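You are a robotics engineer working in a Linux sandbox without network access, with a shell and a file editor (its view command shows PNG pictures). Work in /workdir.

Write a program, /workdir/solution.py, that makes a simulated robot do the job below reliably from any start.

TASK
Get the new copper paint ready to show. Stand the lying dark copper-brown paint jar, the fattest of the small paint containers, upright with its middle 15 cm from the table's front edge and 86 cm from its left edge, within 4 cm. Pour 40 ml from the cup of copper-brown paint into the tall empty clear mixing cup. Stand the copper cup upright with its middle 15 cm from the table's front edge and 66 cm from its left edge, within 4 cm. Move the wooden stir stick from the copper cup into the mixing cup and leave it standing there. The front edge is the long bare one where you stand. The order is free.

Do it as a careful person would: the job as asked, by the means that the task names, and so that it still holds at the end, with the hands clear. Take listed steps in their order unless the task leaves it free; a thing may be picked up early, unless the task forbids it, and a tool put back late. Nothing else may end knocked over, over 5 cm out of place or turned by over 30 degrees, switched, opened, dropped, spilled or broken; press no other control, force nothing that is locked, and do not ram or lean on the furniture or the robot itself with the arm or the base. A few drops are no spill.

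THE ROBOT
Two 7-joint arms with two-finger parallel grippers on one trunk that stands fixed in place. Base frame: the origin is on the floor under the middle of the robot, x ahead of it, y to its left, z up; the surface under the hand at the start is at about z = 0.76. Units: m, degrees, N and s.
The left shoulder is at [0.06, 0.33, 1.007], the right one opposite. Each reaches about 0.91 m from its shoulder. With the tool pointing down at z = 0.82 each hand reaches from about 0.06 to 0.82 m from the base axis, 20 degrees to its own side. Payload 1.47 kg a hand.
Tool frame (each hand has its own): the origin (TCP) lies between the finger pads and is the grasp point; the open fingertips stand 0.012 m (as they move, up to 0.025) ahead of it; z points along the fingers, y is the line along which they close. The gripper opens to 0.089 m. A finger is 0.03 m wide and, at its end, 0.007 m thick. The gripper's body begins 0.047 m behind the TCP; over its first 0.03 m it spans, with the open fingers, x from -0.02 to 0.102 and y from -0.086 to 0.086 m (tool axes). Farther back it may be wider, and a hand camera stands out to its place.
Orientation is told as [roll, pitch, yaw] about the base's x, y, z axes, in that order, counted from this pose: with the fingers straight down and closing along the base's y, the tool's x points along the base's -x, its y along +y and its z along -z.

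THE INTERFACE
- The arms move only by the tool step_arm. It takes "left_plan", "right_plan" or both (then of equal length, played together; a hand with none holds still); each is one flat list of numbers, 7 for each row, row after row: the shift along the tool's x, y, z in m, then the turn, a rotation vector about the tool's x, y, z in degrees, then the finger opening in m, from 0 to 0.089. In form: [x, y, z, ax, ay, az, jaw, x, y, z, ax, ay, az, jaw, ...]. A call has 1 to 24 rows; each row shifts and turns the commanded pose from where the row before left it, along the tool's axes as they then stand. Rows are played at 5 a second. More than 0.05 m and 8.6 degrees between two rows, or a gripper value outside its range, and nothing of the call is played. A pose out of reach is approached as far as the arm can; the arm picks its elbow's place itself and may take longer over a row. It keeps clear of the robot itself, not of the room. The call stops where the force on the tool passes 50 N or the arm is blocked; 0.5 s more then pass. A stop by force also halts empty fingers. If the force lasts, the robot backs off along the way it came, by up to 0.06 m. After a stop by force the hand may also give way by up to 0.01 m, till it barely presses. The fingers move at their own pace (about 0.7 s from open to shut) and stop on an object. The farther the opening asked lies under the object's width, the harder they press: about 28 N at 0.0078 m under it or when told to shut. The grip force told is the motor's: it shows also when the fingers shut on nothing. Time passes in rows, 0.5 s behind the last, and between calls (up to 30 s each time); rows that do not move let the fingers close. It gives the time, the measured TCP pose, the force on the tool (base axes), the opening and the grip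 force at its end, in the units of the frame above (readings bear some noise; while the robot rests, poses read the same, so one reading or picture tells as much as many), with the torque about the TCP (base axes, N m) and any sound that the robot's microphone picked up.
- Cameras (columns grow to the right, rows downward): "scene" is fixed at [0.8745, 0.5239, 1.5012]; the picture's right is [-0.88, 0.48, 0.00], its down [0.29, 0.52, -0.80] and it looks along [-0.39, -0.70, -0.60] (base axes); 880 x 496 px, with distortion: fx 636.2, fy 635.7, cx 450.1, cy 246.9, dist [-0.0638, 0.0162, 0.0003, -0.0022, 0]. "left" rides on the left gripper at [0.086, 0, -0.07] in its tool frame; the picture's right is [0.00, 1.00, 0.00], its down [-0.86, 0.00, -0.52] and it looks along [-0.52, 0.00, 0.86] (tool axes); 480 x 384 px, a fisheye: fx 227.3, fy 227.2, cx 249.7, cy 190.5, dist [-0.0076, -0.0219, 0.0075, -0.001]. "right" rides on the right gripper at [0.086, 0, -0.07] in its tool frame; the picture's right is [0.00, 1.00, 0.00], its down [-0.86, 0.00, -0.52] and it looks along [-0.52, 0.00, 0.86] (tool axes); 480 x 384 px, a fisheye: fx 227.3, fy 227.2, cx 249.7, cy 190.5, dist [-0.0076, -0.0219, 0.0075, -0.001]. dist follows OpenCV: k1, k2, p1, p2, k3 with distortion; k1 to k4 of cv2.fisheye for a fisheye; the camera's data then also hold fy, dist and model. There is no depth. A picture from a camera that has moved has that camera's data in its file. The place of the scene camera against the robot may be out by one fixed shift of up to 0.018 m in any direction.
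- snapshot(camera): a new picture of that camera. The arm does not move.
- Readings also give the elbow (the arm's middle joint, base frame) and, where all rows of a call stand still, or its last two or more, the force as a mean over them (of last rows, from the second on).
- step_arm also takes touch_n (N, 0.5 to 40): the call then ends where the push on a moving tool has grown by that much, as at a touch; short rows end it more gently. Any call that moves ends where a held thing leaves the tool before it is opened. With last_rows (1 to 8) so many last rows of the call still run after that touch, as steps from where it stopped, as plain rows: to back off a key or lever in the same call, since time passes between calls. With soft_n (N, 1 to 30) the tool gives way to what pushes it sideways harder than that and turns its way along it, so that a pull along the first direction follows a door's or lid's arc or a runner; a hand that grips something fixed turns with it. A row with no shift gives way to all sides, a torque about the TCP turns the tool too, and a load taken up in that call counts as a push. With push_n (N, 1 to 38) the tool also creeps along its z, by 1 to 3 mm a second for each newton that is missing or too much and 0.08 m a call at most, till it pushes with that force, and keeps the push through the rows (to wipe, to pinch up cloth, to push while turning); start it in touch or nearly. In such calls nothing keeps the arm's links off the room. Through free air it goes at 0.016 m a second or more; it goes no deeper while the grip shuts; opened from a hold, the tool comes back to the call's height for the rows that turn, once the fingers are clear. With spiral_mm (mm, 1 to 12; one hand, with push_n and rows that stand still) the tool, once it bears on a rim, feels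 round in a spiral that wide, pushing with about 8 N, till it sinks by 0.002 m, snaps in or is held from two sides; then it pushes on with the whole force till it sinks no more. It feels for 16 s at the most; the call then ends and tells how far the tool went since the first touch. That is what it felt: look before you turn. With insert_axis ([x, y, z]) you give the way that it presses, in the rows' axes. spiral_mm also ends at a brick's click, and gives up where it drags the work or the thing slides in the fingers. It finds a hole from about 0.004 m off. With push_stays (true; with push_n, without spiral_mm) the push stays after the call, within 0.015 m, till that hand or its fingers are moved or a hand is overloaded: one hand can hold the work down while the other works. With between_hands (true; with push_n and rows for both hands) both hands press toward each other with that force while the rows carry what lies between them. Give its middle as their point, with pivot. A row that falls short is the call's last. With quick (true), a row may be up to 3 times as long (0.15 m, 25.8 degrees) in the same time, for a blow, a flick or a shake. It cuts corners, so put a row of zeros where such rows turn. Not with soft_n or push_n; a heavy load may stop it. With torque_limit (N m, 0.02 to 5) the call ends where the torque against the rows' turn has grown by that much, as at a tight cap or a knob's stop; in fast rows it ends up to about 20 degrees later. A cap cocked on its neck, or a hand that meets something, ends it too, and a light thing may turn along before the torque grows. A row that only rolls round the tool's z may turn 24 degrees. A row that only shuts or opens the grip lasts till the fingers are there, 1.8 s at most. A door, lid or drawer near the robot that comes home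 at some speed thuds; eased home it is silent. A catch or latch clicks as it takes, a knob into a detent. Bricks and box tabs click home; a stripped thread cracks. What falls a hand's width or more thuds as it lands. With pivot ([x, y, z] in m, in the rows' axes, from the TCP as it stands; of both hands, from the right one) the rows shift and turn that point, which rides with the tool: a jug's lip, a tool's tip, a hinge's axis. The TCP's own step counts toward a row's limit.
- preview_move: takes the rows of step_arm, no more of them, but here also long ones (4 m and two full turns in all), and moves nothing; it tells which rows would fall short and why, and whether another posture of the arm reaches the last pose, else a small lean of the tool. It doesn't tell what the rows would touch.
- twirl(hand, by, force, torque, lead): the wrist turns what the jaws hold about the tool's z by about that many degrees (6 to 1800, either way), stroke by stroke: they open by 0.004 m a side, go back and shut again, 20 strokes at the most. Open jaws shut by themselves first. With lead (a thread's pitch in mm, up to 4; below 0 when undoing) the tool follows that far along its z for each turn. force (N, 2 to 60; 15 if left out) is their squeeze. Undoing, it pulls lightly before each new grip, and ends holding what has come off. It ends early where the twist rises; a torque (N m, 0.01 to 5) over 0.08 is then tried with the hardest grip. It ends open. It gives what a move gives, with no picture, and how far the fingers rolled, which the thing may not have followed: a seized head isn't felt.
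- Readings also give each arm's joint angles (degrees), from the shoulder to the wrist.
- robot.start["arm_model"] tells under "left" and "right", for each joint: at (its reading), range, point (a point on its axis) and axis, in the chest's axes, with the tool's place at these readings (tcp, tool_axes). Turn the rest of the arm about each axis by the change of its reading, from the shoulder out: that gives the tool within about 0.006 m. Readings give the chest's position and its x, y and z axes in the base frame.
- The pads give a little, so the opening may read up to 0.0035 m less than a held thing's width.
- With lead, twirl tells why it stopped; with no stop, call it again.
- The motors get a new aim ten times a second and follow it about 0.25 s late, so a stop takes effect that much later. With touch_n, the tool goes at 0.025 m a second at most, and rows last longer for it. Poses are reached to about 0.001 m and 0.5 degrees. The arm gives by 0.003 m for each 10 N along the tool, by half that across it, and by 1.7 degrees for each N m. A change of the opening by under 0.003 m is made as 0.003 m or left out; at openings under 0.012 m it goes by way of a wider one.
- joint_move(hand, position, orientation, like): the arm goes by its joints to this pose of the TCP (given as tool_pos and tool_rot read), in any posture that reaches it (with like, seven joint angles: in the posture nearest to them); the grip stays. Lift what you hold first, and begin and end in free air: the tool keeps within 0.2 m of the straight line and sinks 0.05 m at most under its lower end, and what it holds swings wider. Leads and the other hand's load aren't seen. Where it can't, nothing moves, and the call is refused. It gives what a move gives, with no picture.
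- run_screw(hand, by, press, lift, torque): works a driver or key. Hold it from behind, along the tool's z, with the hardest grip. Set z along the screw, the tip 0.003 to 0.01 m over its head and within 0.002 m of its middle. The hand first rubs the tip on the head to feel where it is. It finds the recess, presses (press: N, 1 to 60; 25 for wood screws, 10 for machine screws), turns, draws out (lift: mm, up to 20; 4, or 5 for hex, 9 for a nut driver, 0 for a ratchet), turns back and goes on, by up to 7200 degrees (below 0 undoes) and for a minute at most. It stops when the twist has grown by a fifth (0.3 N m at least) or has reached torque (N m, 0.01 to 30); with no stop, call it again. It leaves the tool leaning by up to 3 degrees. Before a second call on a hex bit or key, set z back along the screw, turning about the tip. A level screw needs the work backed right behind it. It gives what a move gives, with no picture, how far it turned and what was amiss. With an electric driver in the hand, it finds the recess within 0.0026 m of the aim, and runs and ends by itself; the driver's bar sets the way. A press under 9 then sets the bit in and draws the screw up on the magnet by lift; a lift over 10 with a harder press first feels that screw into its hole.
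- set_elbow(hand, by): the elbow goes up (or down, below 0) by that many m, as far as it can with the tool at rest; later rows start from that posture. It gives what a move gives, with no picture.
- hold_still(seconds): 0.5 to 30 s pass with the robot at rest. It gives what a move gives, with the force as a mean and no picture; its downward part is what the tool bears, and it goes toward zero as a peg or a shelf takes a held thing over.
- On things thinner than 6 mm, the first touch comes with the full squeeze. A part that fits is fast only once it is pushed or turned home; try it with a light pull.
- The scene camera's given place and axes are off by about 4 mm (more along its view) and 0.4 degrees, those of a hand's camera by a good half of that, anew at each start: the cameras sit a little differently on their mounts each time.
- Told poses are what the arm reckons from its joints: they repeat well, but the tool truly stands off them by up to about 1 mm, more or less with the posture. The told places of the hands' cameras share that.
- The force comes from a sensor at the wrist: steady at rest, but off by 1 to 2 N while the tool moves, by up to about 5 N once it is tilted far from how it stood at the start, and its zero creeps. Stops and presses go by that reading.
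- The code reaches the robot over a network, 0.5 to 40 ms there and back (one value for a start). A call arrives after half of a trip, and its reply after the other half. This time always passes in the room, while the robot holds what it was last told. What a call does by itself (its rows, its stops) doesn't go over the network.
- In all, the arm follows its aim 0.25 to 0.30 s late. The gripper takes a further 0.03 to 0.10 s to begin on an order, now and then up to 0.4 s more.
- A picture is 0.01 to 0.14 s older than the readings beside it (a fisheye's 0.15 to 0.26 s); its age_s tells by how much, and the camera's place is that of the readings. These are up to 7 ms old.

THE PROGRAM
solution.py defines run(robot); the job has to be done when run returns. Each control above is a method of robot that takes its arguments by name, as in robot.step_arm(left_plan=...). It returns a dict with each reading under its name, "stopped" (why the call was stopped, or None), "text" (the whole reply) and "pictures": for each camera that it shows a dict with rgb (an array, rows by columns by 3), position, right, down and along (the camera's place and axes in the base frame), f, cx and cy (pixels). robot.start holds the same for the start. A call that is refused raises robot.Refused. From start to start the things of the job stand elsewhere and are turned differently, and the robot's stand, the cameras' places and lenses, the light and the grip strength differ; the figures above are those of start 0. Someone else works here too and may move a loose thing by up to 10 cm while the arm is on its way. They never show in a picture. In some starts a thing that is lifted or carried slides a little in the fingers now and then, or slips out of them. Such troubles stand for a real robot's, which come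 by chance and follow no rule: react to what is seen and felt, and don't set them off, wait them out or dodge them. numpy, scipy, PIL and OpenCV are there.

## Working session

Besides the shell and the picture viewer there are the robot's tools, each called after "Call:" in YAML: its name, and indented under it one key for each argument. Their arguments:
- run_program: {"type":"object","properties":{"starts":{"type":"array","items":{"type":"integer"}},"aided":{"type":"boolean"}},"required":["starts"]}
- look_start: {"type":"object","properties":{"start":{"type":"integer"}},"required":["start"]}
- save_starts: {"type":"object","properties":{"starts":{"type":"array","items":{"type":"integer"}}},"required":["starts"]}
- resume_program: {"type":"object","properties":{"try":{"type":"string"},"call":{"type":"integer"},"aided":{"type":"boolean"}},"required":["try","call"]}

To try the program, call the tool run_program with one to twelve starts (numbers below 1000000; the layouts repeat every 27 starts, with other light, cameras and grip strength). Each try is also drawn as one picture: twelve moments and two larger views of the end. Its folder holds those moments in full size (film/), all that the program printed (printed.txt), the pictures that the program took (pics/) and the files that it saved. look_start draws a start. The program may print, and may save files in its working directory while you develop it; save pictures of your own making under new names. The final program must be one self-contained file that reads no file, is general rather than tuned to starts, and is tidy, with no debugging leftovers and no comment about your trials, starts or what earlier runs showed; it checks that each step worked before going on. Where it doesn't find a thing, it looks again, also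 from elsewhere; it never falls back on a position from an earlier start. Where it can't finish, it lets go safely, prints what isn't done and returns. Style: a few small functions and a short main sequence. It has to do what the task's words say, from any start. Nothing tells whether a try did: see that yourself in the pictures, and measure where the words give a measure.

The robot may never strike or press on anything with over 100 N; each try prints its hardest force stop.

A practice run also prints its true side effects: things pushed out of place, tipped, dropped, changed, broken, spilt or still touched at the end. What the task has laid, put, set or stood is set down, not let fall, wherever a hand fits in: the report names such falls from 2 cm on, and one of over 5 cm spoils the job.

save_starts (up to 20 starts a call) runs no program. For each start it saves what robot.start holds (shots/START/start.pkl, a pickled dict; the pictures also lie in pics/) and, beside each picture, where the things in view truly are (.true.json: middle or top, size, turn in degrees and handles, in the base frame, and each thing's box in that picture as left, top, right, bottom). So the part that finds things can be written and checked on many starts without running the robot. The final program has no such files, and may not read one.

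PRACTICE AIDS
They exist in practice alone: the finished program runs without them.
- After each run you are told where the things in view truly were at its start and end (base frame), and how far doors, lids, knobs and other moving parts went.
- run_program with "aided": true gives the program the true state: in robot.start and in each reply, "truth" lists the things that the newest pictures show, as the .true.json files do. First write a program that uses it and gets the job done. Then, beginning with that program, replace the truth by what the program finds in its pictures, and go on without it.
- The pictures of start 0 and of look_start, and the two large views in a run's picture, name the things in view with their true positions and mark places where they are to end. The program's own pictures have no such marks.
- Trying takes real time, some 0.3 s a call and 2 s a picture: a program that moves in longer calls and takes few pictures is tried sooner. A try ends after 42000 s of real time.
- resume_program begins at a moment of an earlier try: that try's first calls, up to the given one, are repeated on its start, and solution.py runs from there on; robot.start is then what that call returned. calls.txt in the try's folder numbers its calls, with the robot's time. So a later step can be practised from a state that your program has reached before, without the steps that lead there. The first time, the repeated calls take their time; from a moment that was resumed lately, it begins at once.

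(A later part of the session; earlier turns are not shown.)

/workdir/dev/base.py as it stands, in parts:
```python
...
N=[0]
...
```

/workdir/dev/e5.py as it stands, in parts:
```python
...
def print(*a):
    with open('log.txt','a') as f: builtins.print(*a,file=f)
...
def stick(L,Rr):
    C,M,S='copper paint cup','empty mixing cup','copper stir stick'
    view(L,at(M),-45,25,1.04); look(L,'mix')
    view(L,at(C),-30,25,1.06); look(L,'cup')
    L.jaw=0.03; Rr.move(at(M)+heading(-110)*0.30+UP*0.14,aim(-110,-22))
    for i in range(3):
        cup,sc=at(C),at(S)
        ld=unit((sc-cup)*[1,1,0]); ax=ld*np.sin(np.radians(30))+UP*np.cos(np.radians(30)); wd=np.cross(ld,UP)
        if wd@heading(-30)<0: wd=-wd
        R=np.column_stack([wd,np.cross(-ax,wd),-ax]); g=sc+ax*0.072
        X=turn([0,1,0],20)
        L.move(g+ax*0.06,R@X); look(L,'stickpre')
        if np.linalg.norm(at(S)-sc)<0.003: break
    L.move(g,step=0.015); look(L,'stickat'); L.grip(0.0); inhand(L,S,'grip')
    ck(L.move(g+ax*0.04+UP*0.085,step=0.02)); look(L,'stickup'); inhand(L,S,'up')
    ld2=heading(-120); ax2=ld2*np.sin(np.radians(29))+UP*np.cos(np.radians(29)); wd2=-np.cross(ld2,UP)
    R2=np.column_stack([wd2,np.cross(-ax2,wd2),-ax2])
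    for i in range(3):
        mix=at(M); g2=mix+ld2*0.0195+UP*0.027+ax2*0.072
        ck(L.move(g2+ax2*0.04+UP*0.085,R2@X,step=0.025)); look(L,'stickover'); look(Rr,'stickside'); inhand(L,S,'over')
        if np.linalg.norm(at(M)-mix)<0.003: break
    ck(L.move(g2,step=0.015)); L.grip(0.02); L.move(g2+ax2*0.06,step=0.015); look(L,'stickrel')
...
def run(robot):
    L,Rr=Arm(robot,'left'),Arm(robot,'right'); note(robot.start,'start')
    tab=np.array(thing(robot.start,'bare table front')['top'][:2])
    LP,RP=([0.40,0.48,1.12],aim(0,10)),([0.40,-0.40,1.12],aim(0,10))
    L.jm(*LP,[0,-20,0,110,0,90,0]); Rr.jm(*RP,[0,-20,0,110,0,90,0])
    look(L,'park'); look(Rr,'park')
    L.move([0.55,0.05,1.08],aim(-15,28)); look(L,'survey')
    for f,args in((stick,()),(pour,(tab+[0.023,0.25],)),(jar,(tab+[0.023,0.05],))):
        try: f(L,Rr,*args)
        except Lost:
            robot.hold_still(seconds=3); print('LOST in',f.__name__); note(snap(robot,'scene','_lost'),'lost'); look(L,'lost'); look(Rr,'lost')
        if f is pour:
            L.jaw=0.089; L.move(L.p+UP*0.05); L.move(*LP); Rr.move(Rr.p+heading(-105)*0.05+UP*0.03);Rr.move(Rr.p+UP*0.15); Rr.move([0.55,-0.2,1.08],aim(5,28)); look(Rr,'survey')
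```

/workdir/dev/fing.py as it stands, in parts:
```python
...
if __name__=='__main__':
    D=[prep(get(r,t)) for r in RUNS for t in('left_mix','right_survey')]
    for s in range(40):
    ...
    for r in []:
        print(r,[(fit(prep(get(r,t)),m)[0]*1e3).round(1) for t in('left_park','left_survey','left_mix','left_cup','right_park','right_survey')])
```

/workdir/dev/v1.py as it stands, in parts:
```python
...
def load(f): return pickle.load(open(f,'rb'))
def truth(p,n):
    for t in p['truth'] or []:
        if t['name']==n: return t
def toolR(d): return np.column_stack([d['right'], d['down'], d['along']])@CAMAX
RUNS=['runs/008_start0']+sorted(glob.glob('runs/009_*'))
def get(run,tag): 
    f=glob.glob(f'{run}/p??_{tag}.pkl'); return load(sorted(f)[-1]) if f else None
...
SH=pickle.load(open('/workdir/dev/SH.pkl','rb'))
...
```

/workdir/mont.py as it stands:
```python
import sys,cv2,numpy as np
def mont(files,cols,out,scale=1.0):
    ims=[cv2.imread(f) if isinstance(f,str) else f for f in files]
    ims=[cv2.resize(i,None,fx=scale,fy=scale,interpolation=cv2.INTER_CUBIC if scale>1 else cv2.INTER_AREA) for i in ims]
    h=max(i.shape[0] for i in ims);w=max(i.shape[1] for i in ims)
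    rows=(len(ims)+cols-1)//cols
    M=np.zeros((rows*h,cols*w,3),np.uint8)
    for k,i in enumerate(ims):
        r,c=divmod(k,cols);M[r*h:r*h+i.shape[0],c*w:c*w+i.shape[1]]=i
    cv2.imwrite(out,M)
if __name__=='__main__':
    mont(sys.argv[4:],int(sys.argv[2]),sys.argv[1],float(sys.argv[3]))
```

View /workdir/v/a.png

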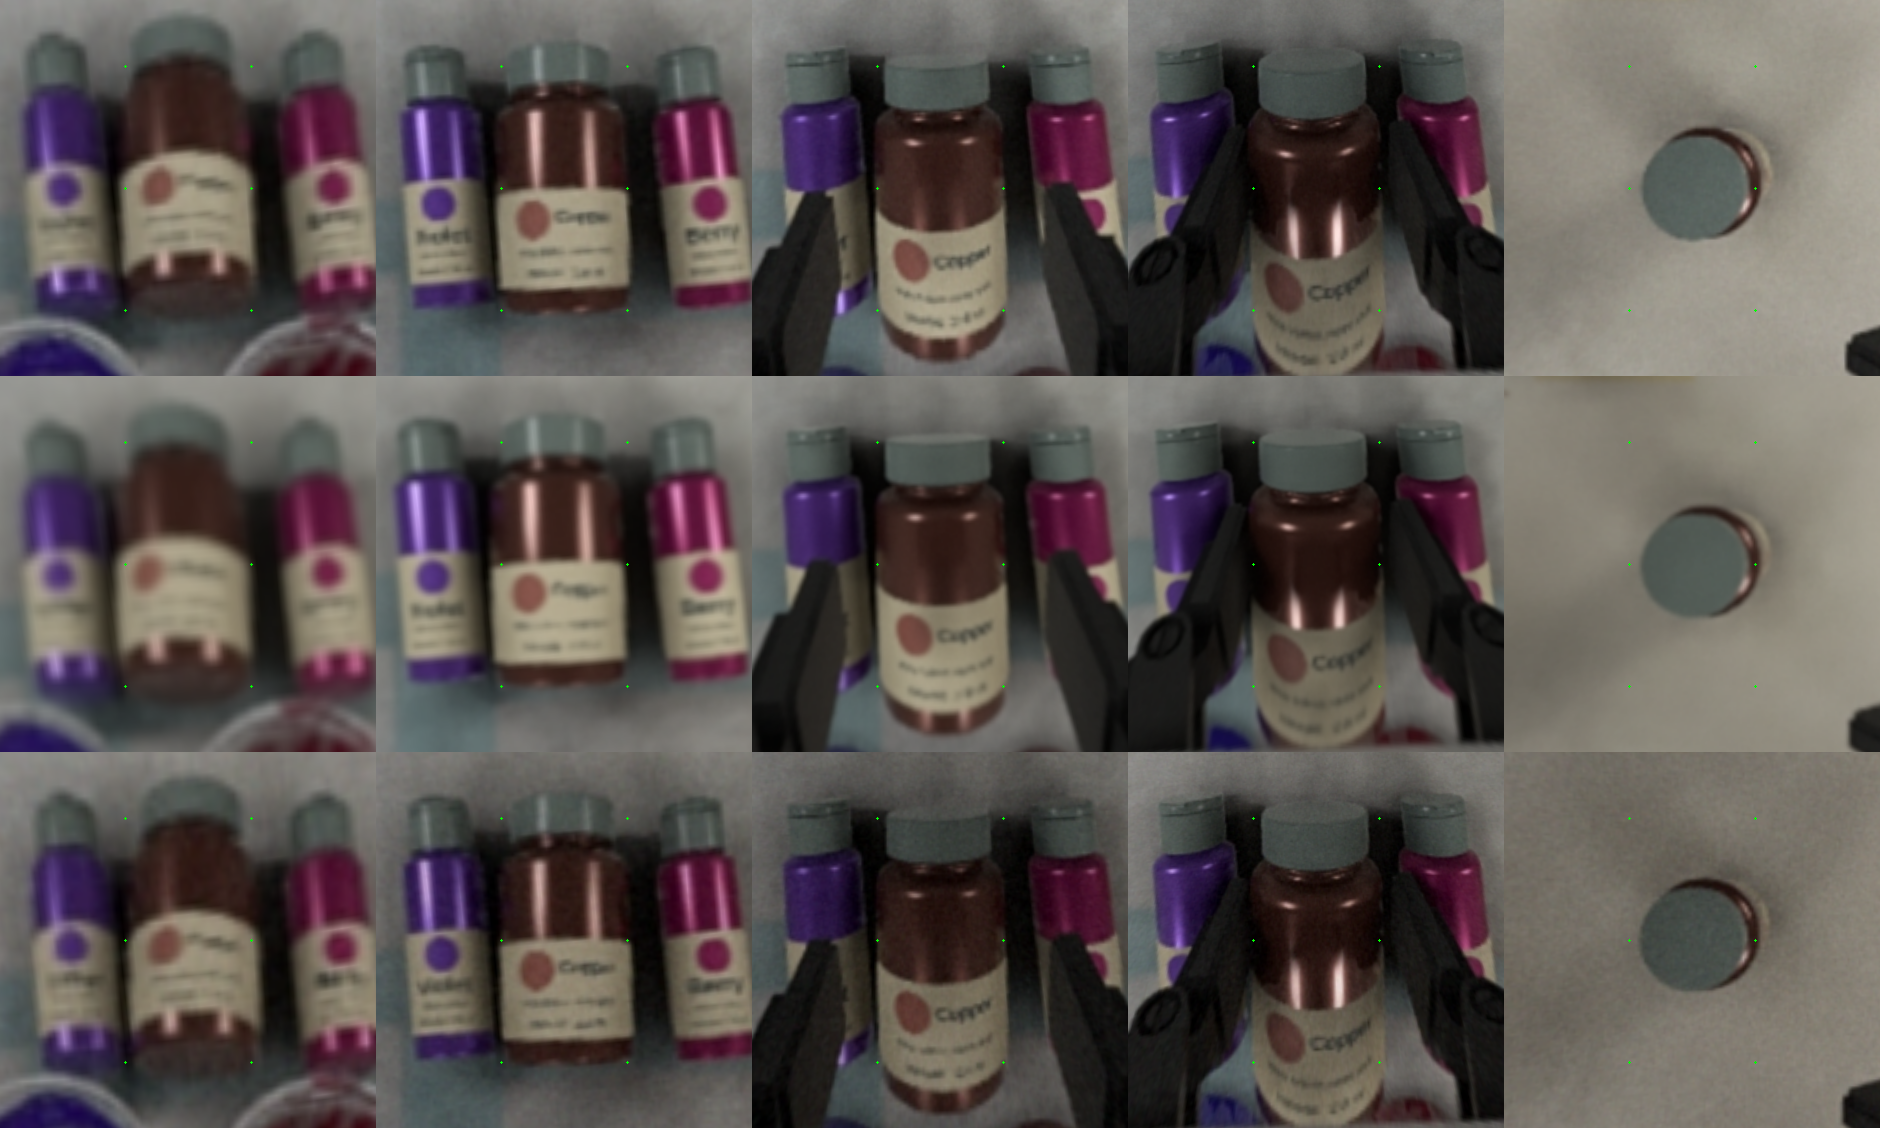

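```bash
cd /workdir; for r in runs/009_*; do echo -n "${r: -7} "; grep "INHAND.*stick" $r/log.txt | sed 's/INHAND//; s/copper stir stick//' | tr -s ' ' | tr '\n' ';'; echo; done; for r in runs/009_*; do echo -n "${r: -7} "; grep -E "INHAND (grip|over|back|down).*cup" $r/log.txt | sed 's/INHAND//; s/copper paint cup//' | tr -s ' '| tr '\n' ';'; echo; done; python - <<'EOF'
import pickle
st=pickle.load(open('shots/0/start.pkl','rb'))
for s in('left','right'): print([j['range'] for j in st['arm_model'][s]['joints']] if 'joints' in st['arm_model'][s] else st['arm_model'][s])
EOF
cat dev/ik.py; grep -E "^grip" runs/009_*/log.txt | grep 0.059
```

```text
_start1  grip [-25. 0.6 68.4] -169.0 30 0.0017; up [-25.5 -0.1 67.8] -170.0 30 0.0017; over [-25.2 -0.1 68.8] 150.0 29 0.0017;
start10  grip [-25.6 0. 67.3] -169.0 30 0.0017; up [-25.6 0.6 68. ] -170.0 30 0.0017; over [-26.1 0.4 67.7] 149.0 29 0.0017;
_start2  grip [-25.6 0.1 68.6] -169.0 30 0.0016; up [-25.5 -0.8 67.6] -170.0 30 0.0016; over [-25.9 1. 69.3] 149.0 29 0.0016;
start22  grip [-24.9 0.5 66.9] -169.0 30 0.0016; up [-25.3 0.5 66.3] -171.0 30 0.0016; over [-24.6 0.5 66.2] 150.0 29 0.0016;
start25  grip [-24.2 -0.5 67.5] -169.0 30 0.0015; up [-24.2 0.5 66.6] -170.0 30 0.0015; over [-24.2 0.7 66.7] 150.0 29 0.0015;
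_start3  grip [-24.5 0.7 67.1] -169.0 30 0.0017; up [-24.7 0.9 66.5] -171.0 30 0.0017; over [-24.2 0.6 65.9] 150.0 29 0.0017;
_start4  grip [-26. 0. 67.8] -169.0 30 0.0016; up [-26. 0. 67.1] -171.0 30 0.0016; over [-26.1 -0.1 67.7] 150.0 29 0.0016;
_start5  grip [-25. 0.8 67.8] -169.0 30 0.0015; up [-25.5 0.7 67.1] -171.0 30 0.0015; over [-24.7 1.7 66.6] 150.0 29 0.0015;
_start6  grip [-25. 0.3 68.1] -169.0 30 0.0017; up [-25. -0.1 67.9] -171.0 30 0.0017; over [-25.7 -0.1 67.9] 150.0 29 0.0017;
_start7  grip [-25.4 0.1 67.7] -169.0 30 0.0017; up [-26.1 -0.3 67.3] -171.0 30 0.0017; over [-25.8 -0.5 67.3] 150.0 29 0.0017;
_start8  grip [-24.6 0.3 67.1] -169.0 30 0.0015; up [-25. -0.2 66.8] -170.0 30 0.0015; over [-26.4 0. 69. ] 150.0 29 0.0015;
_start9  grip [-24.6 0.7 67.9] -169.0 30 0.0016; up [-24.5 0.4 67. ] -170.0 30 0.0016; over [-24.9 0.4 67.4] 150.0 29 0.0016;
_start1  grip [-1.9 -0.5 12.9] -90.0 0 0.0619; over [ 0.7 -0.5 10.9] -105.0 3 0.0612; back [ 2.2 -0.3 11.4] -106.0 5 0.0612; down [ 2. -0.1 11.6] -131.0 6 0.0612;
start10  grip [-3.2 0.1 12.3] -90.0 0 0.0617; over [-2.5 -0. 11.8] -105.0 0 0.0617; back [-2.9 0.4 11.6] -105.0 1 0.0617; down [-2.7 -0.7 12.5] -130.0 0 0.0617;
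_start2  grip [-2. -0. 12.1] -90.0 0 0.0616; over [-1. 0.2 11.9] -105.0 0 0.0616; back [ 3.3 -0.3 9.5] -105.0 2 0.0608; down [ 3.2 -0.1 9.8] -131.0 3 0.0608;
start22  grip [-2.5 0.3 11.7] -90.0 0 0.0616; over [-3. 0.6 11.5] -106.0 0 0.0616; back [-2.9 0.3 11.9] -105.0 0 0.0619; down [-2.3 0.3 11.2] -130.0 0 0.0619;
start25  grip [-2.9 -0.2 12.5] -90.0 0 0.062; over [-2.5 -0.3 12.3] -105.0 0 0.062; back [-2. -0.3 12.8] -105.0 1 0.062; down [-2.8 -0.5 13.1] -130.0 0 0.062;
_start3  grip [-2.4 0.3 12.5] -90.0 0 0.062; over [ 0.9 0.2 10.1] -105.0 4 0.0617; back [ 2.9 0. 10.3] -106.0 5 0.0611; down [ 2.1 -0.8 10.2] -131.0 5 0.0611;
_start4  grip [-1.8 0.3 11. ] -90.0 0 0.0624; over [-1.6 0.4 11.1] -105.0 0 0.0624; back [-2.2 -0. 11.3] -105.0 0 0.0624; down [-2. 0.4 11.1] -130.0 0 0.0624;
_start5  grip [-3.3 -0.1 12.6] -90.0 0 0.0607; over [-2.7 0.3 11.8] -105.0 0 0.0612; back [-2.9 0.9 12.3] -105.0 0 0.0612; down [-2.6 -0.3 12. ] -130.0 0 0.0612;
_start6  grip [-1.4 -0.4 12.4] -90.0 0 0.0615; over [-1.3 -0.1 12.1] -105.0 0 0.0615; back [-1.2 -0.9 11.6] -105.0 0 0.0615; down [-1.8 0.1 11.4] -130.0 0 0.0615;
_start7  grip [-2.8 -0.4 11.6] -90.0 0 0.062; over [ 2.3 -0.4 11.4] -106.0 6 0.0611; back [ 2.1 -0.2 11.1] -106.0 7 0.0611; down [ 1.3 -0.4 11.1] -131.0 6 0.0611;
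_start8  grip [-1.8 -0.3 10.6] -90.0 0 0.0615; over [-1.4 -0.7 10.4] -105.0 0 0.0615; back [2.4 0.2 9.4] -105.0 2 0.0609; down [ 6.5 -0.4 8.5] -130.0 4 0.06;
_start9  grip [-1.8 -0.6 12.4] -90.0 0 0.0616; over [-1.5 -0.1 12.2] -104.0 1 0.0616; back [ 6.5 -1. 9.4] -106.0 7 0.0605; down [ 9.6 -0. 9.1] -131.0 8 0.0596;
{'at': [49.75, -16.51, -12.1, 102.62, -3.43, 93.52, -142.06], 'range': [[-175.0, 175.0], [-116.0, 118.0], [-175.0, 175.0], [-3.0, 181.0], [-175.0, 175.0], [-95.0, 178.0], [-175.0, 175.0]], 'point': [[0.06, 0.33, 0.0], [0.06, 0.33, 0.0], [0.0062, 0.3935, 0.2809], [0.0464, 0.3631, 0.2955], [0.3151, 0.1596, 0.3938], [0.3151, 0.1596, 0.3938], [0.3751, 0.1128, 0.2969]], 'axis': [[0.0, 0.0, -1.0], [0.7632, 0.6462, 0.0], [0.1836, -0.2169, -0.9588], [0.6164, 0.7852, -0.0595], [-0.7873, 0.6135, -0.0616], [0.6146, 0.7888, 0.0001], [-0.0003, 0.0, 1.0]], 'slides': [False, False, False, False, False, False, False], 'tcp': [0.3752, 0.1128, 0.1471], 'tool_axes': [[-1.0, -0.0003, -0.0003], [-0.0003, 1.0, 0.0], [0.0003, 0.0, -1.0]]}
{'at': [70.25, -27.89, -27.44, 102.42, -12.74, 102.4, -137.18], 'range': [[-175.0, 175.0], [-116.0, 118.0], [-175.0, 175.0], [-3.0, 181.0], [-175.0, 175.0], [-95.0, 178.0], [-175.0, 175.0]], 'point': [[0.06, -0.33, 0.0], [0.06, -0.33, 0.0], [0.0137, -0.459, 0.259], [0.0504, -0.4284, 0.2808], [0.2954, -0.2247, 0.4283], [0.2954, -0.2247, 0.4283], [0.3512, -0.173, 0.3313]], 'axis': [[0.0, 0.0, 1.0], [-0.9412, 0.3378, 0.0], [-0.158, -0.4403, 0.8839], [-0.6977, 0.6832, 0.2156], [0.7164, 0.6637, 0.2153], [-0.6796, 0.7336, 0.0002], [0.0003, 0.0005, -1.0]], 'slides': [False, False, False, False, False, False, False], 'tcp': [0.3513, -0.1729, 0.1815], 'tool_axes': [[-1.0, 0.0001, -0.0003], [0.0001, 1.0, 0.0005], [0.0003, 0.0005, -1.0]]}
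import pickle,numpy as np
from base import *
M=pickle.load(open('/workdir/shots/0/start.pkl','rb'))['arm_model']
def fk(side,q):
    m=M[side]; R=np.eye(3); t=np.array([0,0,1.007]); P=[];A=[]
    for i in range(7):
        p=np.array(m['point'][i]);a=unit(m['axis'][i]); P.append(R@p+t);A.append(R@a)
        Q=turn(a,q[i]-m['at'][i]); t=t+R@(p-Q@p); R=R@Q
    return R@m['tcp']+t,R@np.array(m['tool_axes']).T,np.array(P),np.array(A)
def ik(side,q,p,R):
    q=np.array(q,float); lim=np.array(M[side]['range']); lim[3]=[25,172]
    for _ in range(60):
        t,Q,P,A=fk(side,q); e=np.r_[p-t,0.3*Rot.from_matrix(R@Q.T).as_rotvec()]
        if np.linalg.norm(e)<1e-4: break
        J=np.vstack([np.cross(A,t-P).T,0.3*A.T])
        q=np.clip(q+np.degrees(np.clip(J.T@np.linalg.solve(J@J.T+1e-4*np.eye(6),e),-.2,.2)),lim[:,0],lim[:,1])
    return q,np.linalg.norm(e)
def go(side,q,p,R,n=15):
    p0,R0,_,_=fk(side,q); w=Rot.from_matrix(R@R0.T).as_rotvec(); p=np.array(p,float)
    for k in range(1,n+1): q,e=ik(side,q,p0+(p-p0)*k/n,Rot.from_rotvec(w*k/n).as_matrix()@R0)
    return q,e
runs/009_start1/log.txt:grip 0.059 0.0619 8.1 [-0.6  0.4  1.2]
runs/009_start10/log.txt:grip 0.059 0.0617 11.2 [0.3 0.8 3.7]
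runs/009_start2/log.txt:grip 0.059 0.0616 7.8 [-0.1  0.6  0.9]
runs/009_start22/log.txt:grip 0.059 0.0616 13.2 [-0.5  0.8  0.7]
runs/009_start25/log.txt:grip 0.059 0.062 9.5 [-1.2  0.4  2.6]
runs/009_start3/log.txt:grip 0.059 0.062 8.3 [-0.5 -0.1  2.9]
runs/009_start4/log.txt:grip 0.059 0.0624 8.2 [0.2 0.1 0.2]
runs/009_start4/log.txt:grip 0.06 0.0597 0.0 [0.6 0.2 0. ]
runs/009_start5/log.txt:grip 0.059 0.0607 10.2 [-0.6  0.3  2.5]
runs/009_start6/log.txt:grip 0.059 0.0615 9.6 [0.3 0.6 1.1]
runs/009_start7/log.txt:grip 0.059 0.062 8.1 [0.6 0.8 0.7]
runs/009_start8/log.txt:grip 0.059 0.0615 8.8 [0.4 0.2 2.1]
runs/009_start9/log.txt:grip 0.059 0.0616 8.9 [ 0.2 -0.9 -1.2]
```

```bash
cd /workdir
cat > dev/s1.py <<'EOF'
"""Get the copper paint ready to show: stir stick, 40 ml of paint, cup and jar.

The left hand moves the stick, pours, and sets the copper cup down. The right hand
watches the paint's level through the mixing cup's wall and stands the jar up.
Lengths are in m and angles in degrees, in the robot's base frame. A "spot" is a
point with z = 0, and a "pose" on the table is [x, y, heading].
"""
import numpy as np
from scipy.ndimage import gaussian_filter, map_coordinates, maximum_filter
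from scipy.spatial.transform import Rotation

JAR_GOAL, CUP_GOAL = (0.15, 0.86), (0.15, 0.66)  # from the front edge, from the left edge
POUR_ML = 40

TABLE_Z = 0.761
RIM_Z, RIM_RADIUS = TABLE_Z + 0.089, 0.0355
FLOOR_Z, FLOOR_RADIUS, FLARE = TABLE_Z + 0.002, 0.0228, 0.125  # a cup's inside
JAR_RADIUS, JAR_LENGTH, CAP_RADIUS = 0.025, 0.098, 0.0205
STICK_LEAN = 30
STICK_MIDDLE = np.array([0.019, 0, TABLE_Z + 0.07])  # from its cup's spot, leaning along x

UP = np.array([0.0, 0.0, 1.0])
TOOL_DOWN = np.diag([-1.0, 1.0, -1.0])
CAMERA = np.array([0.086, 0.0, -0.07])
OPEN = 0.089


class Trouble(Exception):
    """A step did not go as planned."""


# ---------------------------------------------------------------- geometry

def heading(angle):
    angle = np.radians(angle)
    return np.stack([np.cos(angle), np.sin(angle), 0 * angle], -1)


def bearing(vector):
    return np.degrees(np.arctan2(vector[1], vector[0]))


def spot(point):
    return np.array([point[0], point[1], 0.0])


def apart(a, b):
    return np.linalg.norm(spot(a) - spot(b))


def turn(axis, angle):
    return Rotation.from_rotvec(np.multiply(axis, angle), degrees=True).as_matrix()


def aim(head, lean):
    """Tool axes with the camera's side toward head and the fingers leaning that way."""
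    return turn(UP, head) @ turn([0, 1, 0], -lean) @ np.diag([1.0, -1.0, -1.0])


def grid(*axes):
    return np.stack(np.meshgrid(*axes, indexing="ij"), -1)


def placed(points, poses):
    """A model's points in the base frame, once for each pose."""
    x, y, angle = (np.reshape(v, v.shape + (1,) * (points.ndim - 1)) for v in np.moveaxis(poses, -1, 0))
    flat = (points[..., 0] + 1j * points[..., 1]) * np.exp(1j * np.radians(angle)) + x + 1j * y
    return np.stack([flat.real, flat.imag, points[..., 2] + 0 * x], -1)


def mirrored(lines):
    """Points along straight lines and along their mirror images in y."""
    half = np.array([np.linspace(a, b, 12) for a, b in lines])
    return np.concatenate([half, half * [1, -1, 1]])


def search(score, start, spans, counts):
    """Coarse-to-fine grid search; gives the best score and its parameters."""
    best, spans, counts = np.array(start, float), np.array(spans, float), np.array(counts)
    steps = grid(*[np.linspace(-1, 1, n) for n in counts]).reshape(-1, len(counts))
    for _ in range(3):
        tried = best + steps * spans
        scores = score(tried)
        best, spans = tried[scores.argmax()], spans * 3 / counts
    return scores.max(), best


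# ---------------------------------------------------------------- seeing

class Picture:
    """A hand camera's picture, as colour and edge maps that are read at points in space."""

    def __init__(self, data, shift):
        self.data, self.eye = data, data["position"] + shift
        self.axes = np.column_stack([data["right"], data["down"], data["along"]])
        rgb = gaussian_filter(data["rgb"].astype(float), (0.6, 0.6, 0))
        ahead = rgb[20:200, 100:380].reshape(-1, 3)
        white = np.median(ahead[ahead[:, 1] >= np.median(ahead[:, 1])], 0)
        r, g, b = np.moveaxis(np.log(rgb / white + 0.03), -1, 0)
        red, blue = r - g, b - g
        self.light = np.exp(g)
        self.copper = (red + 0.5 * np.minimum(blue, 0) > 0.12) & (red < 0.9) & (blue < 0.3 * red)
        self.wood = (red > 0.12) & (-blue > red) & (-blue < 2.2 * red) & (blue > -0.7)
        self.cream = (red > 0.03) & (blue < -0.08) & (blue > -0.35)
        self.grey_green = (red < -0.035) & (red > -0.25) & (abs(blue) < 0.12)
        self.vivid = np.hypot(red, blue) > 0.7
        down, right = np.gradient(gaussian_filter(g, 0.7))
        slope = right + 1j * down
        self.edges = gaussian_filter(slope ** 2 / (abs(slope) ** 2 + 0.006 ** 2), 1.2)
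        self.contrast = abs(slope) * self.light

    def pixels(self, points):
        """Column + 1j * row of points seen through the fisheye."""
        data = self.data
        x, y, z = np.moveaxis((points - self.eye) @ self.axes, -1, 0)
        off_axis = np.hypot(x, y) + 1e-9
        angle = np.arctan2(off_axis, z)
        scale = angle * np.polyval([*data["dist"][::-1], 1], angle ** 2) / off_axis
        return data["cx"] - 0.5 + data["f"] * x * scale + 1j * (data["cy"] - 0.5 + data["fy"] * y * scale)

    def at(self, image, points):
        where = self.pixels(points)
        return map_coordinates(image * 1.0, [where.imag, where.real], order=1)

    def traced(self, curves):
        """How well edges, however faint, run along each curve: 0 by chance, 1 at best."""
        tangent = np.gradient(self.pixels(curves), axis=-1)
        return -(self.at(self.edges, curves) * np.exp(-2j * np.angle(tangent))).real.mean(-1)

    def peaks(self, score, least):
        """Spots below the camera where a score peaks, the best first."""
        across = np.arange(-0.21, 0.21, 0.003)
        spots = grid(across, across, 0.0)[:, :, 0] + spot(self.eye)
        scores = score(spots)
        found = (scores > least) & (scores == maximum_filter(scores, 17))
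        return spots[found][np.argsort(-scores[found])][:8]

    def rings(self, radius, z, least):
        ring = heading(np.arange(0, 360, 9)) * radius + UP * z

        def score(spots):
            return self.traced(placed(ring, spots))
        return [search(score, peak, [0.003, 0.003, 0], [7, 7, 1])[1] for peak in self.peaks(score, least)]

    def shape(self, parts, seeds, spread, least):
        """The pose near a seed at which every (colour map, points) part of a model shows."""
        def score(poses):
            shares = [self.at(image, placed(points.reshape(-1, 3), poses)).mean(-1) for image, points in parts]
            return np.prod(shares, 0) ** (1 / len(parts))
        fits = [search(score, seed, [spread, spread, 180], [7, 7, 31]) for seed in seeds]
        best, pose = max(fits, key=lambda fit: fit[0], default=(0, None))
        return pose if best > least else None


def camera_shift(picture, position, axes):
    """How far the camera sits off its told place, in tool axes, by the open fingers' outline."""
    outline = mirrored([((-0.0147, 0.0447, -0.022), (-0.0147, 0.0447, 0.009)),
                        ((-0.012, 0.0447, 0.0103), (0.011, 0.0447, 0.0103)),
                        ((0.0145, 0.0475, 0.0103), (0.0145, 0.051, 0.0103)),
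                        ((0.0145, 0.052, 0.009), (0.0145, 0.052, -0.003))]).reshape(-1, 3)

    def score(shifts):
        return picture.at(picture.contrast, position + (outline - shifts[:, None]) @ axes.T).mean(-1)
    return search(score, [0, 0, 0], [0.008] * 3, [17] * 3)[1]


def find_corner(picture):
    """The pose of the table's front left corner, heading along its left edge."""
    edges = np.array([np.linspace((0, -0.02, 0), (0, -0.55, 0), 20), np.linspace((0.02, 0, 0), (0.4, 0, 0), 20)])
    inward = np.array([[[1, 0, 0]], [[0, -1, 0]]])

    def fit(start, span, margin):
        def score(poses):
            inner, outer = (picture.at(picture.light, placed(edges + UP * TABLE_Z + inward * side, poses))
                            for side in (margin, -margin))
            return np.clip(inner - outer, -0.2, 0.2).mean(-1).min(-1)
        return search(score, start, [span, span, 30 * span], [25, 25, 9])
    step, corner = fit(fit(spot(picture.eye) + [-0.2, 0.2, 0], 0.3, 0.025)[1], 0.05, 0.005)
    return corner if step > 0.1 else None


def find_cup(picture, clear):
    """The spot of the upright cup with a clear wall, or of the one stained with copper paint."""
    around = heading(np.arange(0, 360, 15))
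    for cup in picture.rings(RIM_RADIUS, RIM_Z, 0.4):
        wall = cup + around * 0.033 + UP * (RIM_Z - 0.02)
        content = cup + np.concatenate([around * 0.009, around * 0.018]) + UP * (FLOOR_Z + 0.005)
        is_clear = np.median(picture.at(picture.light, wall)) > 0.6
        copper = picture.at(picture.copper, content).mean()
        other = picture.at(picture.vivid & ~picture.copper, np.concatenate([content, wall])).mean()
        if other < 0.15 and is_clear == clear and (clear or copper > 0.25):
            return cup
    return None


def find_mixing_cup(picture):
    return find_cup(picture, clear=True)


def find_copper_cup(picture):
    return find_cup(picture, clear=False)


def stick_parts(picture, middle, lean):
    """The stick's bare wood, what lies around it, and its painted end."""
    def points(along, across):
        return grid(0.0, across, along).reshape(-1, 3) @ turn([0, 1, 0], lean).T + middle
    bare = np.linspace(-0.02, 0.068, 12)
    around = np.concatenate([points(bare, [-0.0125, 0.0125]), points([0.08, 0.085], [-0.005, 0.005])])
    return [(picture.wood, points(bare, [-0.006, 0, 0.006])), (~picture.wood, around),
            (picture.light < 0.5, points(np.linspace(-0.068, -0.04, 4), [-0.004, 0.004]))]


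def find_standing_stick(picture, cup):
    """The pose of the stick in this cup, heading the way it leans."""
    return picture.shape(stick_parts(picture, STICK_MIDDLE, STICK_LEAN)[:2], [cup], 0.003, 0.75)


def find_lying_stick(picture):
    """The pose of the stick lying on the table, heading toward its clean end."""
    seeds = picture.peaks(lambda spots: gaussian_filter(picture.at(picture.wood, spots + UP * TABLE_Z), 6), 0.2)
    return picture.shape(stick_parts(picture, UP * FLOOR_Z, 90), seeds, 0.035, 0.8)


def find_lying_jar(picture):
    """The pose of the lying jar, heading toward its cap."""
    def band(start, end, radius):
        over = np.roll(heading(np.linspace(30, 150, 7)), 1, -1) * radius + UP * (TABLE_Z + JAR_RADIUS)
        return np.linspace(over + [start, 0, 0], over + [end, 0, 0], 4)
    z = TABLE_Z + JAR_RADIUS
    parts = [(picture.grey_green, band(0.038, 0.048, CAP_RADIUS)),
             (picture.copper, band(0.002, 0.03, JAR_RADIUS)),
             (picture.copper | picture.cream, band(-0.036, -0.005, JAR_RADIUS)),
             (picture.copper, band(-0.045, -0.041, JAR_RADIUS)),
             (~picture.copper, mirrored([((-0.045, 0.031, z), (0.045, 0.031, z))]))]
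    seeds = picture.peaks(lambda spots: gaussian_filter(picture.at(picture.copper, spots + UP * (z + 0.02)), 4), 0.4)
    jar = picture.shape(parts, seeds, 0.02, 0.65)
    if jar is None:
        return None
    outline = mirrored([((-0.042, JAR_RADIUS, z), (-0.008, JAR_RADIUS, z)), ((-0.005, JAR_RADIUS, z), (0.028, JAR_RADIUS, z)),
                        ((0.037, 0, z + CAP_RADIUS), (0.037, 0.012, z + 0.017))])

    def score(poses):
        return np.sqrt(picture.at(picture.contrast, placed(outline, poses))).mean((-1, -2))
    return search(score, jar, [0.003, 0.003, 6], [9, 9, 9])[1]


def find_standing_jar(picture):
    """The spot of the upright jar, by the round top of its cap."""
    z = TABLE_Z + JAR_LENGTH
    for jar in picture.rings(CAP_RADIUS, z, 0.6):
        if picture.at(picture.grey_green, jar + heading(np.arange(0, 360, 15)) * 0.014 + UP * z).mean() > 0.7:
            return jar
    return None


def room_beside(picture, jar, side):
    """The free gap on the lying jar's left (+1) or right (-1) side."""
    gaps = np.arange(0.003, 0.0201, 0.0005)
    strips = grid(np.linspace(0.006, 0.028, 8), side * (JAR_RADIUS + gaps), TABLE_Z + 0.018)[:, :, 0]
    taken = picture.at(picture.vivid, placed(strips, jar)).mean(0) > 0.3
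    return gaps[taken].min(initial=gaps[-1])


def cup_from_side(picture, cup):
    """The mixing cup's spot by its outline seen from the side; None unless it is at this spot."""
    near, foot = heading(np.linspace(-60, 60, 12)), FLOOR_RADIUS + 0.0008
    wall = [heading(77) * (foot + FLARE * height) + UP * (FLOOR_Z + height) for height in (0.003, 0.08)]
    outline = np.array([*mirrored([wall]), near * foot + UP * TABLE_Z, near * RIM_RADIUS + UP * RIM_Z])
    score, pose = search(lambda poses: picture.traced(placed(outline, poses)).mean(-1),
                         [*cup[:2], bearing(picture.eye - cup)], [0.02, 0.02, 0], [27, 27, 1])
    return spot(pose) if score > 0.5 and apart(pose, cup) < 0.008 else None


def paint_ml(picture, cup):
    """The paint in the mixing cup, from its near lower edge to its surface's far edge."""
    heights = np.arange(-0.006, 0.05, 0.0002)

    def painted(angles):
        arc = heading(bearing(picture.eye - cup) + angles)
        points = cup + UP * FLOOR_Z + arc * FLOOR_RADIUS + heights[:, None, None] * (arc * FLARE + UP)
        return picture.at(picture.copper, points).mean(-1) > 0.55
    near, far = painted(np.arange(-30, 31, 3)), painted(np.r_[125:150:2, 211:236:2])
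    if not (near.any() and far.any()):
        return 0.0
    depth = max(0.0, heights[far].max() - heights[near].min())
    top = FLOOR_RADIUS + FLARE * depth
    return 1e6 * np.pi / 3 * depth * (FLOOR_RADIUS ** 2 + FLOOR_RADIUS * top + top ** 2)
EOF
cat > dev/tv.py <<'EOF'
import sys,pickle,glob,time; sys.path.insert(0,'/workdir/dev')
import numpy as np, cv2
import s1 as S
from v1 import RUNS,get,truth,toolR,load,SH
from mont import mont
LAST=[]
_s=S.search
def srch(*a):
    r=_s(*a); LAST.append(r); return r
S.search=srch
def pic(run,tag,d=None):
    d=d or get(run,tag); return S.Picture(d,toolR(d)@SH[run,tag.split('_')[0]]),d
def report(name,E):
    ok=[e for e in E if e is not None]
    print(name,f'{len(ok)}/{len(E)}',*(['mean',np.mean(ok,0).round(2),'min',np.min(ok,0).round(2),'max',np.max(ok,0).round(2)] if ok else []))
np.set_printoptions(suppress=True,linewidth=200)
EOF
cat > t.py <<'EOF'
import sys; sys.path.insert(0,'dev')
from tv import *
from base import aim
print(abs(aim(30,20)-S.aim(30,20)).max())
E=[];t0=time.time()
for r in RUNS:
    p,d=pic(r,'left_park'); c=S.find_corner(p); t=np.array(truth(get(r,'left_survey'),'bare table front')['top'])+[-0.127,0.91,0]
    E.append(None if c is None else np.r_[(c-t)[:2]*1e3,c[2],LAST[-1][0]])
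report('corner',E); print((time.time()-t0)/13)
M,C='empty mixing cup','copper paint cup'
for tag,n in [('left_survey',M),('left_mix',M),('left_stickover',M),('left_mix2',M),('right_survey',M),('left_survey',C),('left_mix',C),('left_cup',C),('left_stickpre',C),('left_cup2',C),('left_cuppre',C),('left_cupset',C)]:
    E=[];t0=time.time()
    for r in RUNS[1:]:
        p,d=pic(r,tag); LAST.clear(); c=S.find_cup(p,n==M); t=truth(d,n)
        if t: E.append(None if c is None else np.r_[(c-t['centre'])[:2]*1e3,[s for s,q in LAST if q is c]])
    report(f'{tag} {n} {(time.time()-t0)/12:.2f}s',E)
EOF
python t.py
```

```text
2.220446049250313e-16
corner 13/13 mean [ -7.14 -10.85   1.88   0.16] min [-28.59 -24.64   0.62   0.11] max [1.44 0.41 4.21 0.2 ]
0.22991097890413725
left_survey empty mixing cup 0.20s 12/12 mean [10.12  1.39  0.61] min [-2.02 -3.41  0.52] max [113.09  13.85   0.67]
left_mix empty mixing cup 0.19s 12/12 mean [-0.19 -0.57  0.76] min [-1.84 -3.17  0.73] max [1.09 4.45 0.8 ]
left_stickover empty mixing cup 0.18s 12/12 mean [24.76 -0.75  0.48] min [-3.13 -5.47  0.41] max [161.08  14.27   0.56]
left_mix2 empty mixing cup 0.20s 12/12 mean [-0.59  0.13  0.57] min [-2.99 -3.48  0.51] max [2.43 2.98 0.65]
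right_survey empty mixing cup 0.19s 12/12 mean [ 60.73 -58.1    0.56] min [  -1.49 -261.47    0.44] max [254.81   2.11   0.68]
left_survey copper paint cup 0.18s 12/12 mean [1.12 2.28 0.74] min [-1.62  0.44  0.69] max [2.59 4.09 0.8 ]
left_mix copper paint cup 0.19s 12/12 mean [-1.16  0.86  0.64] min [-2.81 -1.99  0.57] max [1.27 4.07 0.7 ]
left_cup copper paint cup 0.18s 12/12 mean [0.66 2.15 0.75] min [-0.95  0.07  0.72] max [2.75 3.13 0.77]
left_stickpre copper paint cup 0.18s 4/12 mean [0.01 0.41 0.66] min [-0.75 -1.27  0.64] max [0.65 2.82 0.68]
left_cup2 copper paint cup 0.19s 12/12 mean [0.3  2.29 0.81] min [-0.43 -1.14  0.78] max [0.94 3.83 0.84]
left_cuppre copper paint cup 0.18s 0/12
left_cupset copper paint cup 0.19s 12/12 mean [1.48 2.36 0.78] min [0.16 1.12 0.75] max [3.27 4.57 0.82]
```

```bash
cd /workdir; cat > t.py <<'EOF'
import sys; sys.path.insert(0,'dev')
from tv import *
import v1
from collections import defaultdict
G=defaultdict(list)
for tag in ['left_survey','left_mix','left_stickover','left_mix2','right_survey','left_cup','left_stickpre','left_cup2','left_cuppre','left_cupset','right_jar','right_jarset','left_park','right_park']:
    for r in RUNS[1:]:
        p,d=pic(r,tag); LAST.clear(); q=v1.Picture(d); rs=p.rings(S.RIM_RADIUS,S.RIM_Z,0.4)
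        around=S.heading(np.arange(0,360,15))
        for cup,(sc,_) in zip(rs,LAST):
            lab='none'
            for t in d['truth']:
                if 'cup' in t['name'] and 'centre' in t and S.apart(t['centre'],cup)<0.01: lab=t['name']
            wall=cup+around*0.031+S.UP*(S.RIM_Z-0.03); content=cup+np.concatenate([around*0.009,around*0.018])+S.UP*(S.FLOOR_Z+0.005)
            plain=(p.light>0.5)&(np.hypot(q.red,q.blue)<0.35)
            f=[sc,np.median(p.at(p.light,wall)),np.percentile(p.at(p.light,wall),30),p.at(p.copper,content).mean(),p.at(p.copper,wall).mean(),p.at(plain,content).mean(),p.at(p.vivid&~p.copper,np.concatenate([content,wall])).mean(),np.degrees(np.arctan2(S.apart(cup,p.eye),p.eye[2]-S.RIM_Z))]
            G[lab+(' '+tag if lab[0] in 'ce' else ' near' if f[-1]<15 else ' far')].append(f)
print('score walllight wall30 copper copperwall plain vivid angle')
for k in sorted(G): print(k,len(G[k]),np.min(G[k],0).round(2),np.max(G[k],0).round(2))
EOF
python t.py
```

```text
score walllight wall30 copper copperwall plain vivid angle
berry paint cup far 37 [ 0.43  0.27  0.18  0.    0.12  0.    0.02 15.47] [ 0.71  0.48  0.34  0.54  0.68  0.28  0.74 36.57]
berry paint cup near 1 [ 0.7   0.31  0.23  0.06  0.55  0.    0.72 14.07] [ 0.7   0.31  0.23  0.06  0.55  0.    0.72 14.07]
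copper paint cup left_cup 12 [0.72 0.17 0.13 0.81 0.68 0.   0.   0.33] [0.77 0.21 0.18 0.92 0.75 0.   0.06 1.76]
copper paint cup left_cup2 12 [0.78 0.14 0.13 1.   0.78 0.   0.   0.26] [0.84 0.2  0.18 1.   0.84 0.   0.01 1.83]
copper paint cup left_cuppre 12 [ 0.73  0.31  0.22  0.    0.32  0.22  0.   42.44] [ 0.82  0.35  0.27  0.23  0.49  0.3   0.04 44.67]
copper paint cup left_cupset 12 [ 0.75  0.27  0.19  1.    0.64  0.    0.   12.07] [ 0.82  0.32  0.28  1.    0.98  0.    0.   14.13]
copper paint cup left_mix 12 [ 0.57  0.31  0.2   0.31  0.23  0.    0.   39.34] [ 0.7   0.37  0.29  0.59  0.46  0.26  0.03 49.05]
copper paint cup left_mix2 12 [ 0.69  0.29  0.2   0.14  0.27  0.    0.   36.9 ] [ 0.81  0.34  0.27  0.49  0.43  0.27  0.02 46.03]
copper paint cup left_stickpre 12 [ 0.6   0.26  0.15  0.15  0.4   0.19  0.   38.16] [ 0.68  0.31  0.2   0.32  0.48  0.25  0.02 39.61]
copper paint cup left_survey 12 [ 0.69  0.26  0.19  0.78  0.42  0.    0.   13.32] [ 0.8   0.42  0.32  0.96  0.83  0.18  0.05 23.83]
empty mixing cup left_cup 12 [ 0.55  0.62  0.48  0.    0.    0.89  0.   36.1 ] [ 0.74  0.97  0.72  0.    0.    1.    0.   45.71]
empty mixing cup left_cup2 12 [ 0.44  0.73  0.52  0.    0.    0.48  0.   39.14] [ 0.57  0.97  0.64  0.02  0.    0.75  0.   48.44]
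empty mixing cup left_cuppre 4 [ 0.42  0.82  0.65  0.    0.    0.41  0.   62.08] [ 0.48  0.91  0.77  0.01  0.04  0.5   0.   66.61]
empty mixing cup left_cupset 8 [ 0.41  0.64  0.53  0.47  0.04  0.3   0.   43.7 ] [ 0.54  0.93  0.67  0.99  0.22  0.55  0.   50.28]
empty mixing cup left_mix 12 [0.73 0.91 0.9  0.   0.   1.   0.   0.33] [0.8  0.96 0.95 0.   0.   1.   0.   1.36]
empty mixing cup left_mix2 12 [0.51 0.88 0.86 0.2  0.   0.36 0.   0.22] [0.65 0.93 0.91 0.47 0.02 0.44 0.   1.55]
empty mixing cup left_stickover 10 [ 0.41  0.85  0.79  0.    0.    1.    0.   27.02] [ 0.53  0.94  0.87  0.    0.    1.    0.   28.26]
empty mixing cup left_survey 12 [0.52 0.86 0.83 0.   0.   1.   0.   3.56] [ 0.65  0.95  0.9   0.    0.    1.    0.   26.62]
empty mixing cup right_jarset 12 [ 0.51  0.72  0.54  0.41  0.04  0.34  0.   42.52] [ 0.63  0.96  0.74  1.    0.21  0.73  0.   50.07]
empty mixing cup right_survey 6 [ 0.54  0.79  0.46  0.36  0.    0.    0.   14.79] [ 0.68  0.85  0.72  0.94  0.25  0.34  0.   34.09]
gold paint cup far 14 [ 0.42  0.27  0.24  0.    0.28  0.03  0.02 16.25] [ 0.74  0.49  0.45  0.73  0.75  0.4   0.6  37.18]
none far 245 [ 0.4   0.17  0.14  0.    0.    0.    0.   17.35] [ 0.67  1.3   1.28  0.65  0.47  1.    0.42 63.19]
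none near 22 [0.41 0.25 0.16 0.   0.   0.67 0.   5.59] [ 0.47  1.08  1.05  0.35  0.5   1.    0.08 13.51]
teal paint cup far 84 [ 0.41  0.39  0.31  0.    0.    0.    0.   15.48] [ 0.78  0.6   0.52  0.12  0.04  0.31  0.68 62.59]
teal paint cup near 1 [ 0.55  0.46  0.42  0.    0.    0.    0.67 14.39] [ 0.55  0.46  0.42  0.    0.    0.    0.67 14.39]
violet paint cup far 81 [ 0.4   0.26  0.17  0.    0.    0.    0.09 16.3 ] [ 0.83  0.61  0.44  0.05  0.12  0.55  0.75 47.44]
violet paint cup near 3 [ 0.73  0.28  0.25  0.    0.05  0.    0.77 14.  ] [ 0.8   0.4   0.29  0.    0.09  0.    0.83 14.39]
```

```bash
cd /workdir; cat > t.py <<'EOF'
import sys; sys.path.insert(0,'dev')
from tv import *
from scipy.ndimage import gaussian_filter, maximum_filter
M='empty mixing cup'
D={tag:[pic(r,tag) for r in RUNS[1:]] for tag in ['left_survey','left_mix','left_stickover','left_mix2']}
ring=S.heading(np.arange(0,360,7.5))*0.0355+S.UP*S.RIM_Z
for s0,eps,s1 in [(0.7,0.006,1.2),(0.3,0.006,1.2),(0.3,0.006,1.8),(0.7,0.003,1.8),(0.3,0.012,1.5),(0.3,-0.005,1.5),(0.7,-0.003,1.5)]:
  out={}
  for tag in D:
    for p,d in D[tag]:
        down,right=np.gradient(gaussian_filter(np.log(p.light),s0)); g=right+1j*down
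        e=gaussian_filter(g*g/(abs(g)**2+eps**2),s1) if eps>0 else gaussian_filter(g*g,s1)/(gaussian_filter(abs(g)**2,s1)+eps**2)
        c=S.spot(truth(d,M)['centre']); a=np.arange(-0.12,0.12,0.003); sp=S.grid(a,a,0.)[:,:,0]+c
        cur=S.placed(ring,sp); t=np.gradient(p.pixels(cur),axis=-1); v=-(p.at(e,cur)*np.exp(-2j*np.angle(t))).real
        far=np.ones(sp.shape[:2],bool)
        for o in d['truth']:
            if 'cup' in o['name'] and 'centre' in o: far&=abs(sp-S.spot(o['centre'])).max(-1)>0.045
        near=np.linalg.norm(sp-c,axis=-1)<0.008
        for k,sc in [('mean',v.mean(-1)),('clip',np.maximum(v,0).mean(-1)),('q25',np.sort(v,-1)[...,8:24].mean(-1))]:
            out.setdefault((k,tag),[]).append((sc[near].max(),sc[far].max()))
  for k in('mean','clip','q25'): print(s0,eps,s1,k,' | '.join(f"{tag[5:]} {np.min(out[k,tag],0)[0]:.2f} vs {np.max(out[k,tag],0)[1]:.2f}" for tag in D))
EOF
python t.py
```

```text
0.7 0.006 1.2 mean survey 0.49 vs 0.33 | mix 0.71 vs 0.43 | stickover 0.38 vs 0.39 | mix2 0.49 vs 0.40
0.7 0.006 1.2 clip survey 0.51 vs 0.41 | mix 0.71 vs 0.49 | stickover 0.43 vs 0.47 | mix2 0.53 vs 0.48
0.7 0.006 1.2 q25 survey 0.46 vs 0.19 | mix 0.68 vs 0.35 | stickover 0.28 vs 0.32 | mix2 0.43 vs 0.34
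0.3 0.006 1.2 mean survey 0.45 vs 0.29 | mix 0.68 vs 0.38 | stickover 0.36 vs 0.36 | mix2 0.50 vs 0.39
0.3 0.006 1.2 clip survey 0.47 vs 0.38 | mix 0.68 vs 0.46 | stickover 0.40 vs 0.43 | mix2 0.51 vs 0.46
0.3 0.006 1.2 q25 survey 0.40 vs 0.14 | mix 0.65 vs 0.31 | stickover 0.24 vs 0.29 | mix2 0.45 vs 0.35
0.3 0.006 1.8 mean survey 0.43 vs 0.27 | mix 0.65 vs 0.37 | stickover 0.33 vs 0.33 | mix2 0.45 vs 0.37
0.3 0.006 1.8 clip survey 0.43 vs 0.34 | mix 0.65 vs 0.43 | stickover 0.35 vs 0.39 | mix2 0.47 vs 0.43
0.3 0.006 1.8 q25 survey 0.40 vs 0.13 | mix 0.62 vs 0.29 | stickover 0.27 vs 0.26 | mix2 0.42 vs 0.32
0.7 0.003 1.8 mean survey 0.48 vs 0.32 | mix 0.72 vs 0.42 | stickover 0.37 vs 0.38 | mix2 0.48 vs 0.41
0.7 0.003 1.8 clip survey 0.50 vs 0.39 | mix 0.72 vs 0.48 | stickover 0.39 vs 0.45 | mix2 0.51 vs 0.48
0.7 0.003 1.8 q25 survey 0.43 vs 0.20 | mix 0.70 vs 0.34 | stickover 0.28 vs 0.29 | mix2 0.46 vs 0.34
0.3 0.012 1.5 mean survey 0.41 vs 0.25 | mix 0.61 vs 0.32 | stickover 0.33 vs 0.30 | mix2 0.42 vs 0.33
0.3 0.012 1.5 clip survey 0.41 vs 0.33 | mix 0.61 vs 0.40 | stickover 0.36 vs 0.38 | mix2 0.45 vs 0.40
0.3 0.012 1.5 q25 survey 0.37 vs 0.09 | mix 0.59 vs 0.26 | stickover 0.24 vs 0.23 | mix2 0.37 vs 0.29
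0.3 -0.005 1.5 mean survey 0.67 vs 0.35 | mix 0.85 vs 0.44 | stickover 0.54 vs 0.45 | mix2 0.64 vs 0.45
0.3 -0.005 1.5 clip survey 0.67 vs 0.43 | mix 0.85 vs 0.51 | stickover 0.57 vs 0.53 | mix2 0.69 vs 0.52
0.3 -0.005 1.5 q25 survey 0.64 vs 0.19 | mix 0.84 vs 0.37 | stickover 0.48 vs 0.35 | mix2 0.68 vs 0.42
0.7 -0.003 1.5 mean survey 0.69 vs 0.37 | mix 0.89 vs 0.46 | stickover 0.55 vs 0.46 | mix2 0.66 vs 0.48
0.7 -0.003 1.5 clip survey 0.70 vs 0.45 | mix 0.89 vs 0.54 | stickover 0.59 vs 0.54 | mix2 0.71 vs 0.56
0.7 -0.003 1.5 q25 survey 0.67 vs 0.25 | mix 0.88 vs 0.39 | stickover 0.49 vs 0.38 | mix2 0.73 vs 0.45
```

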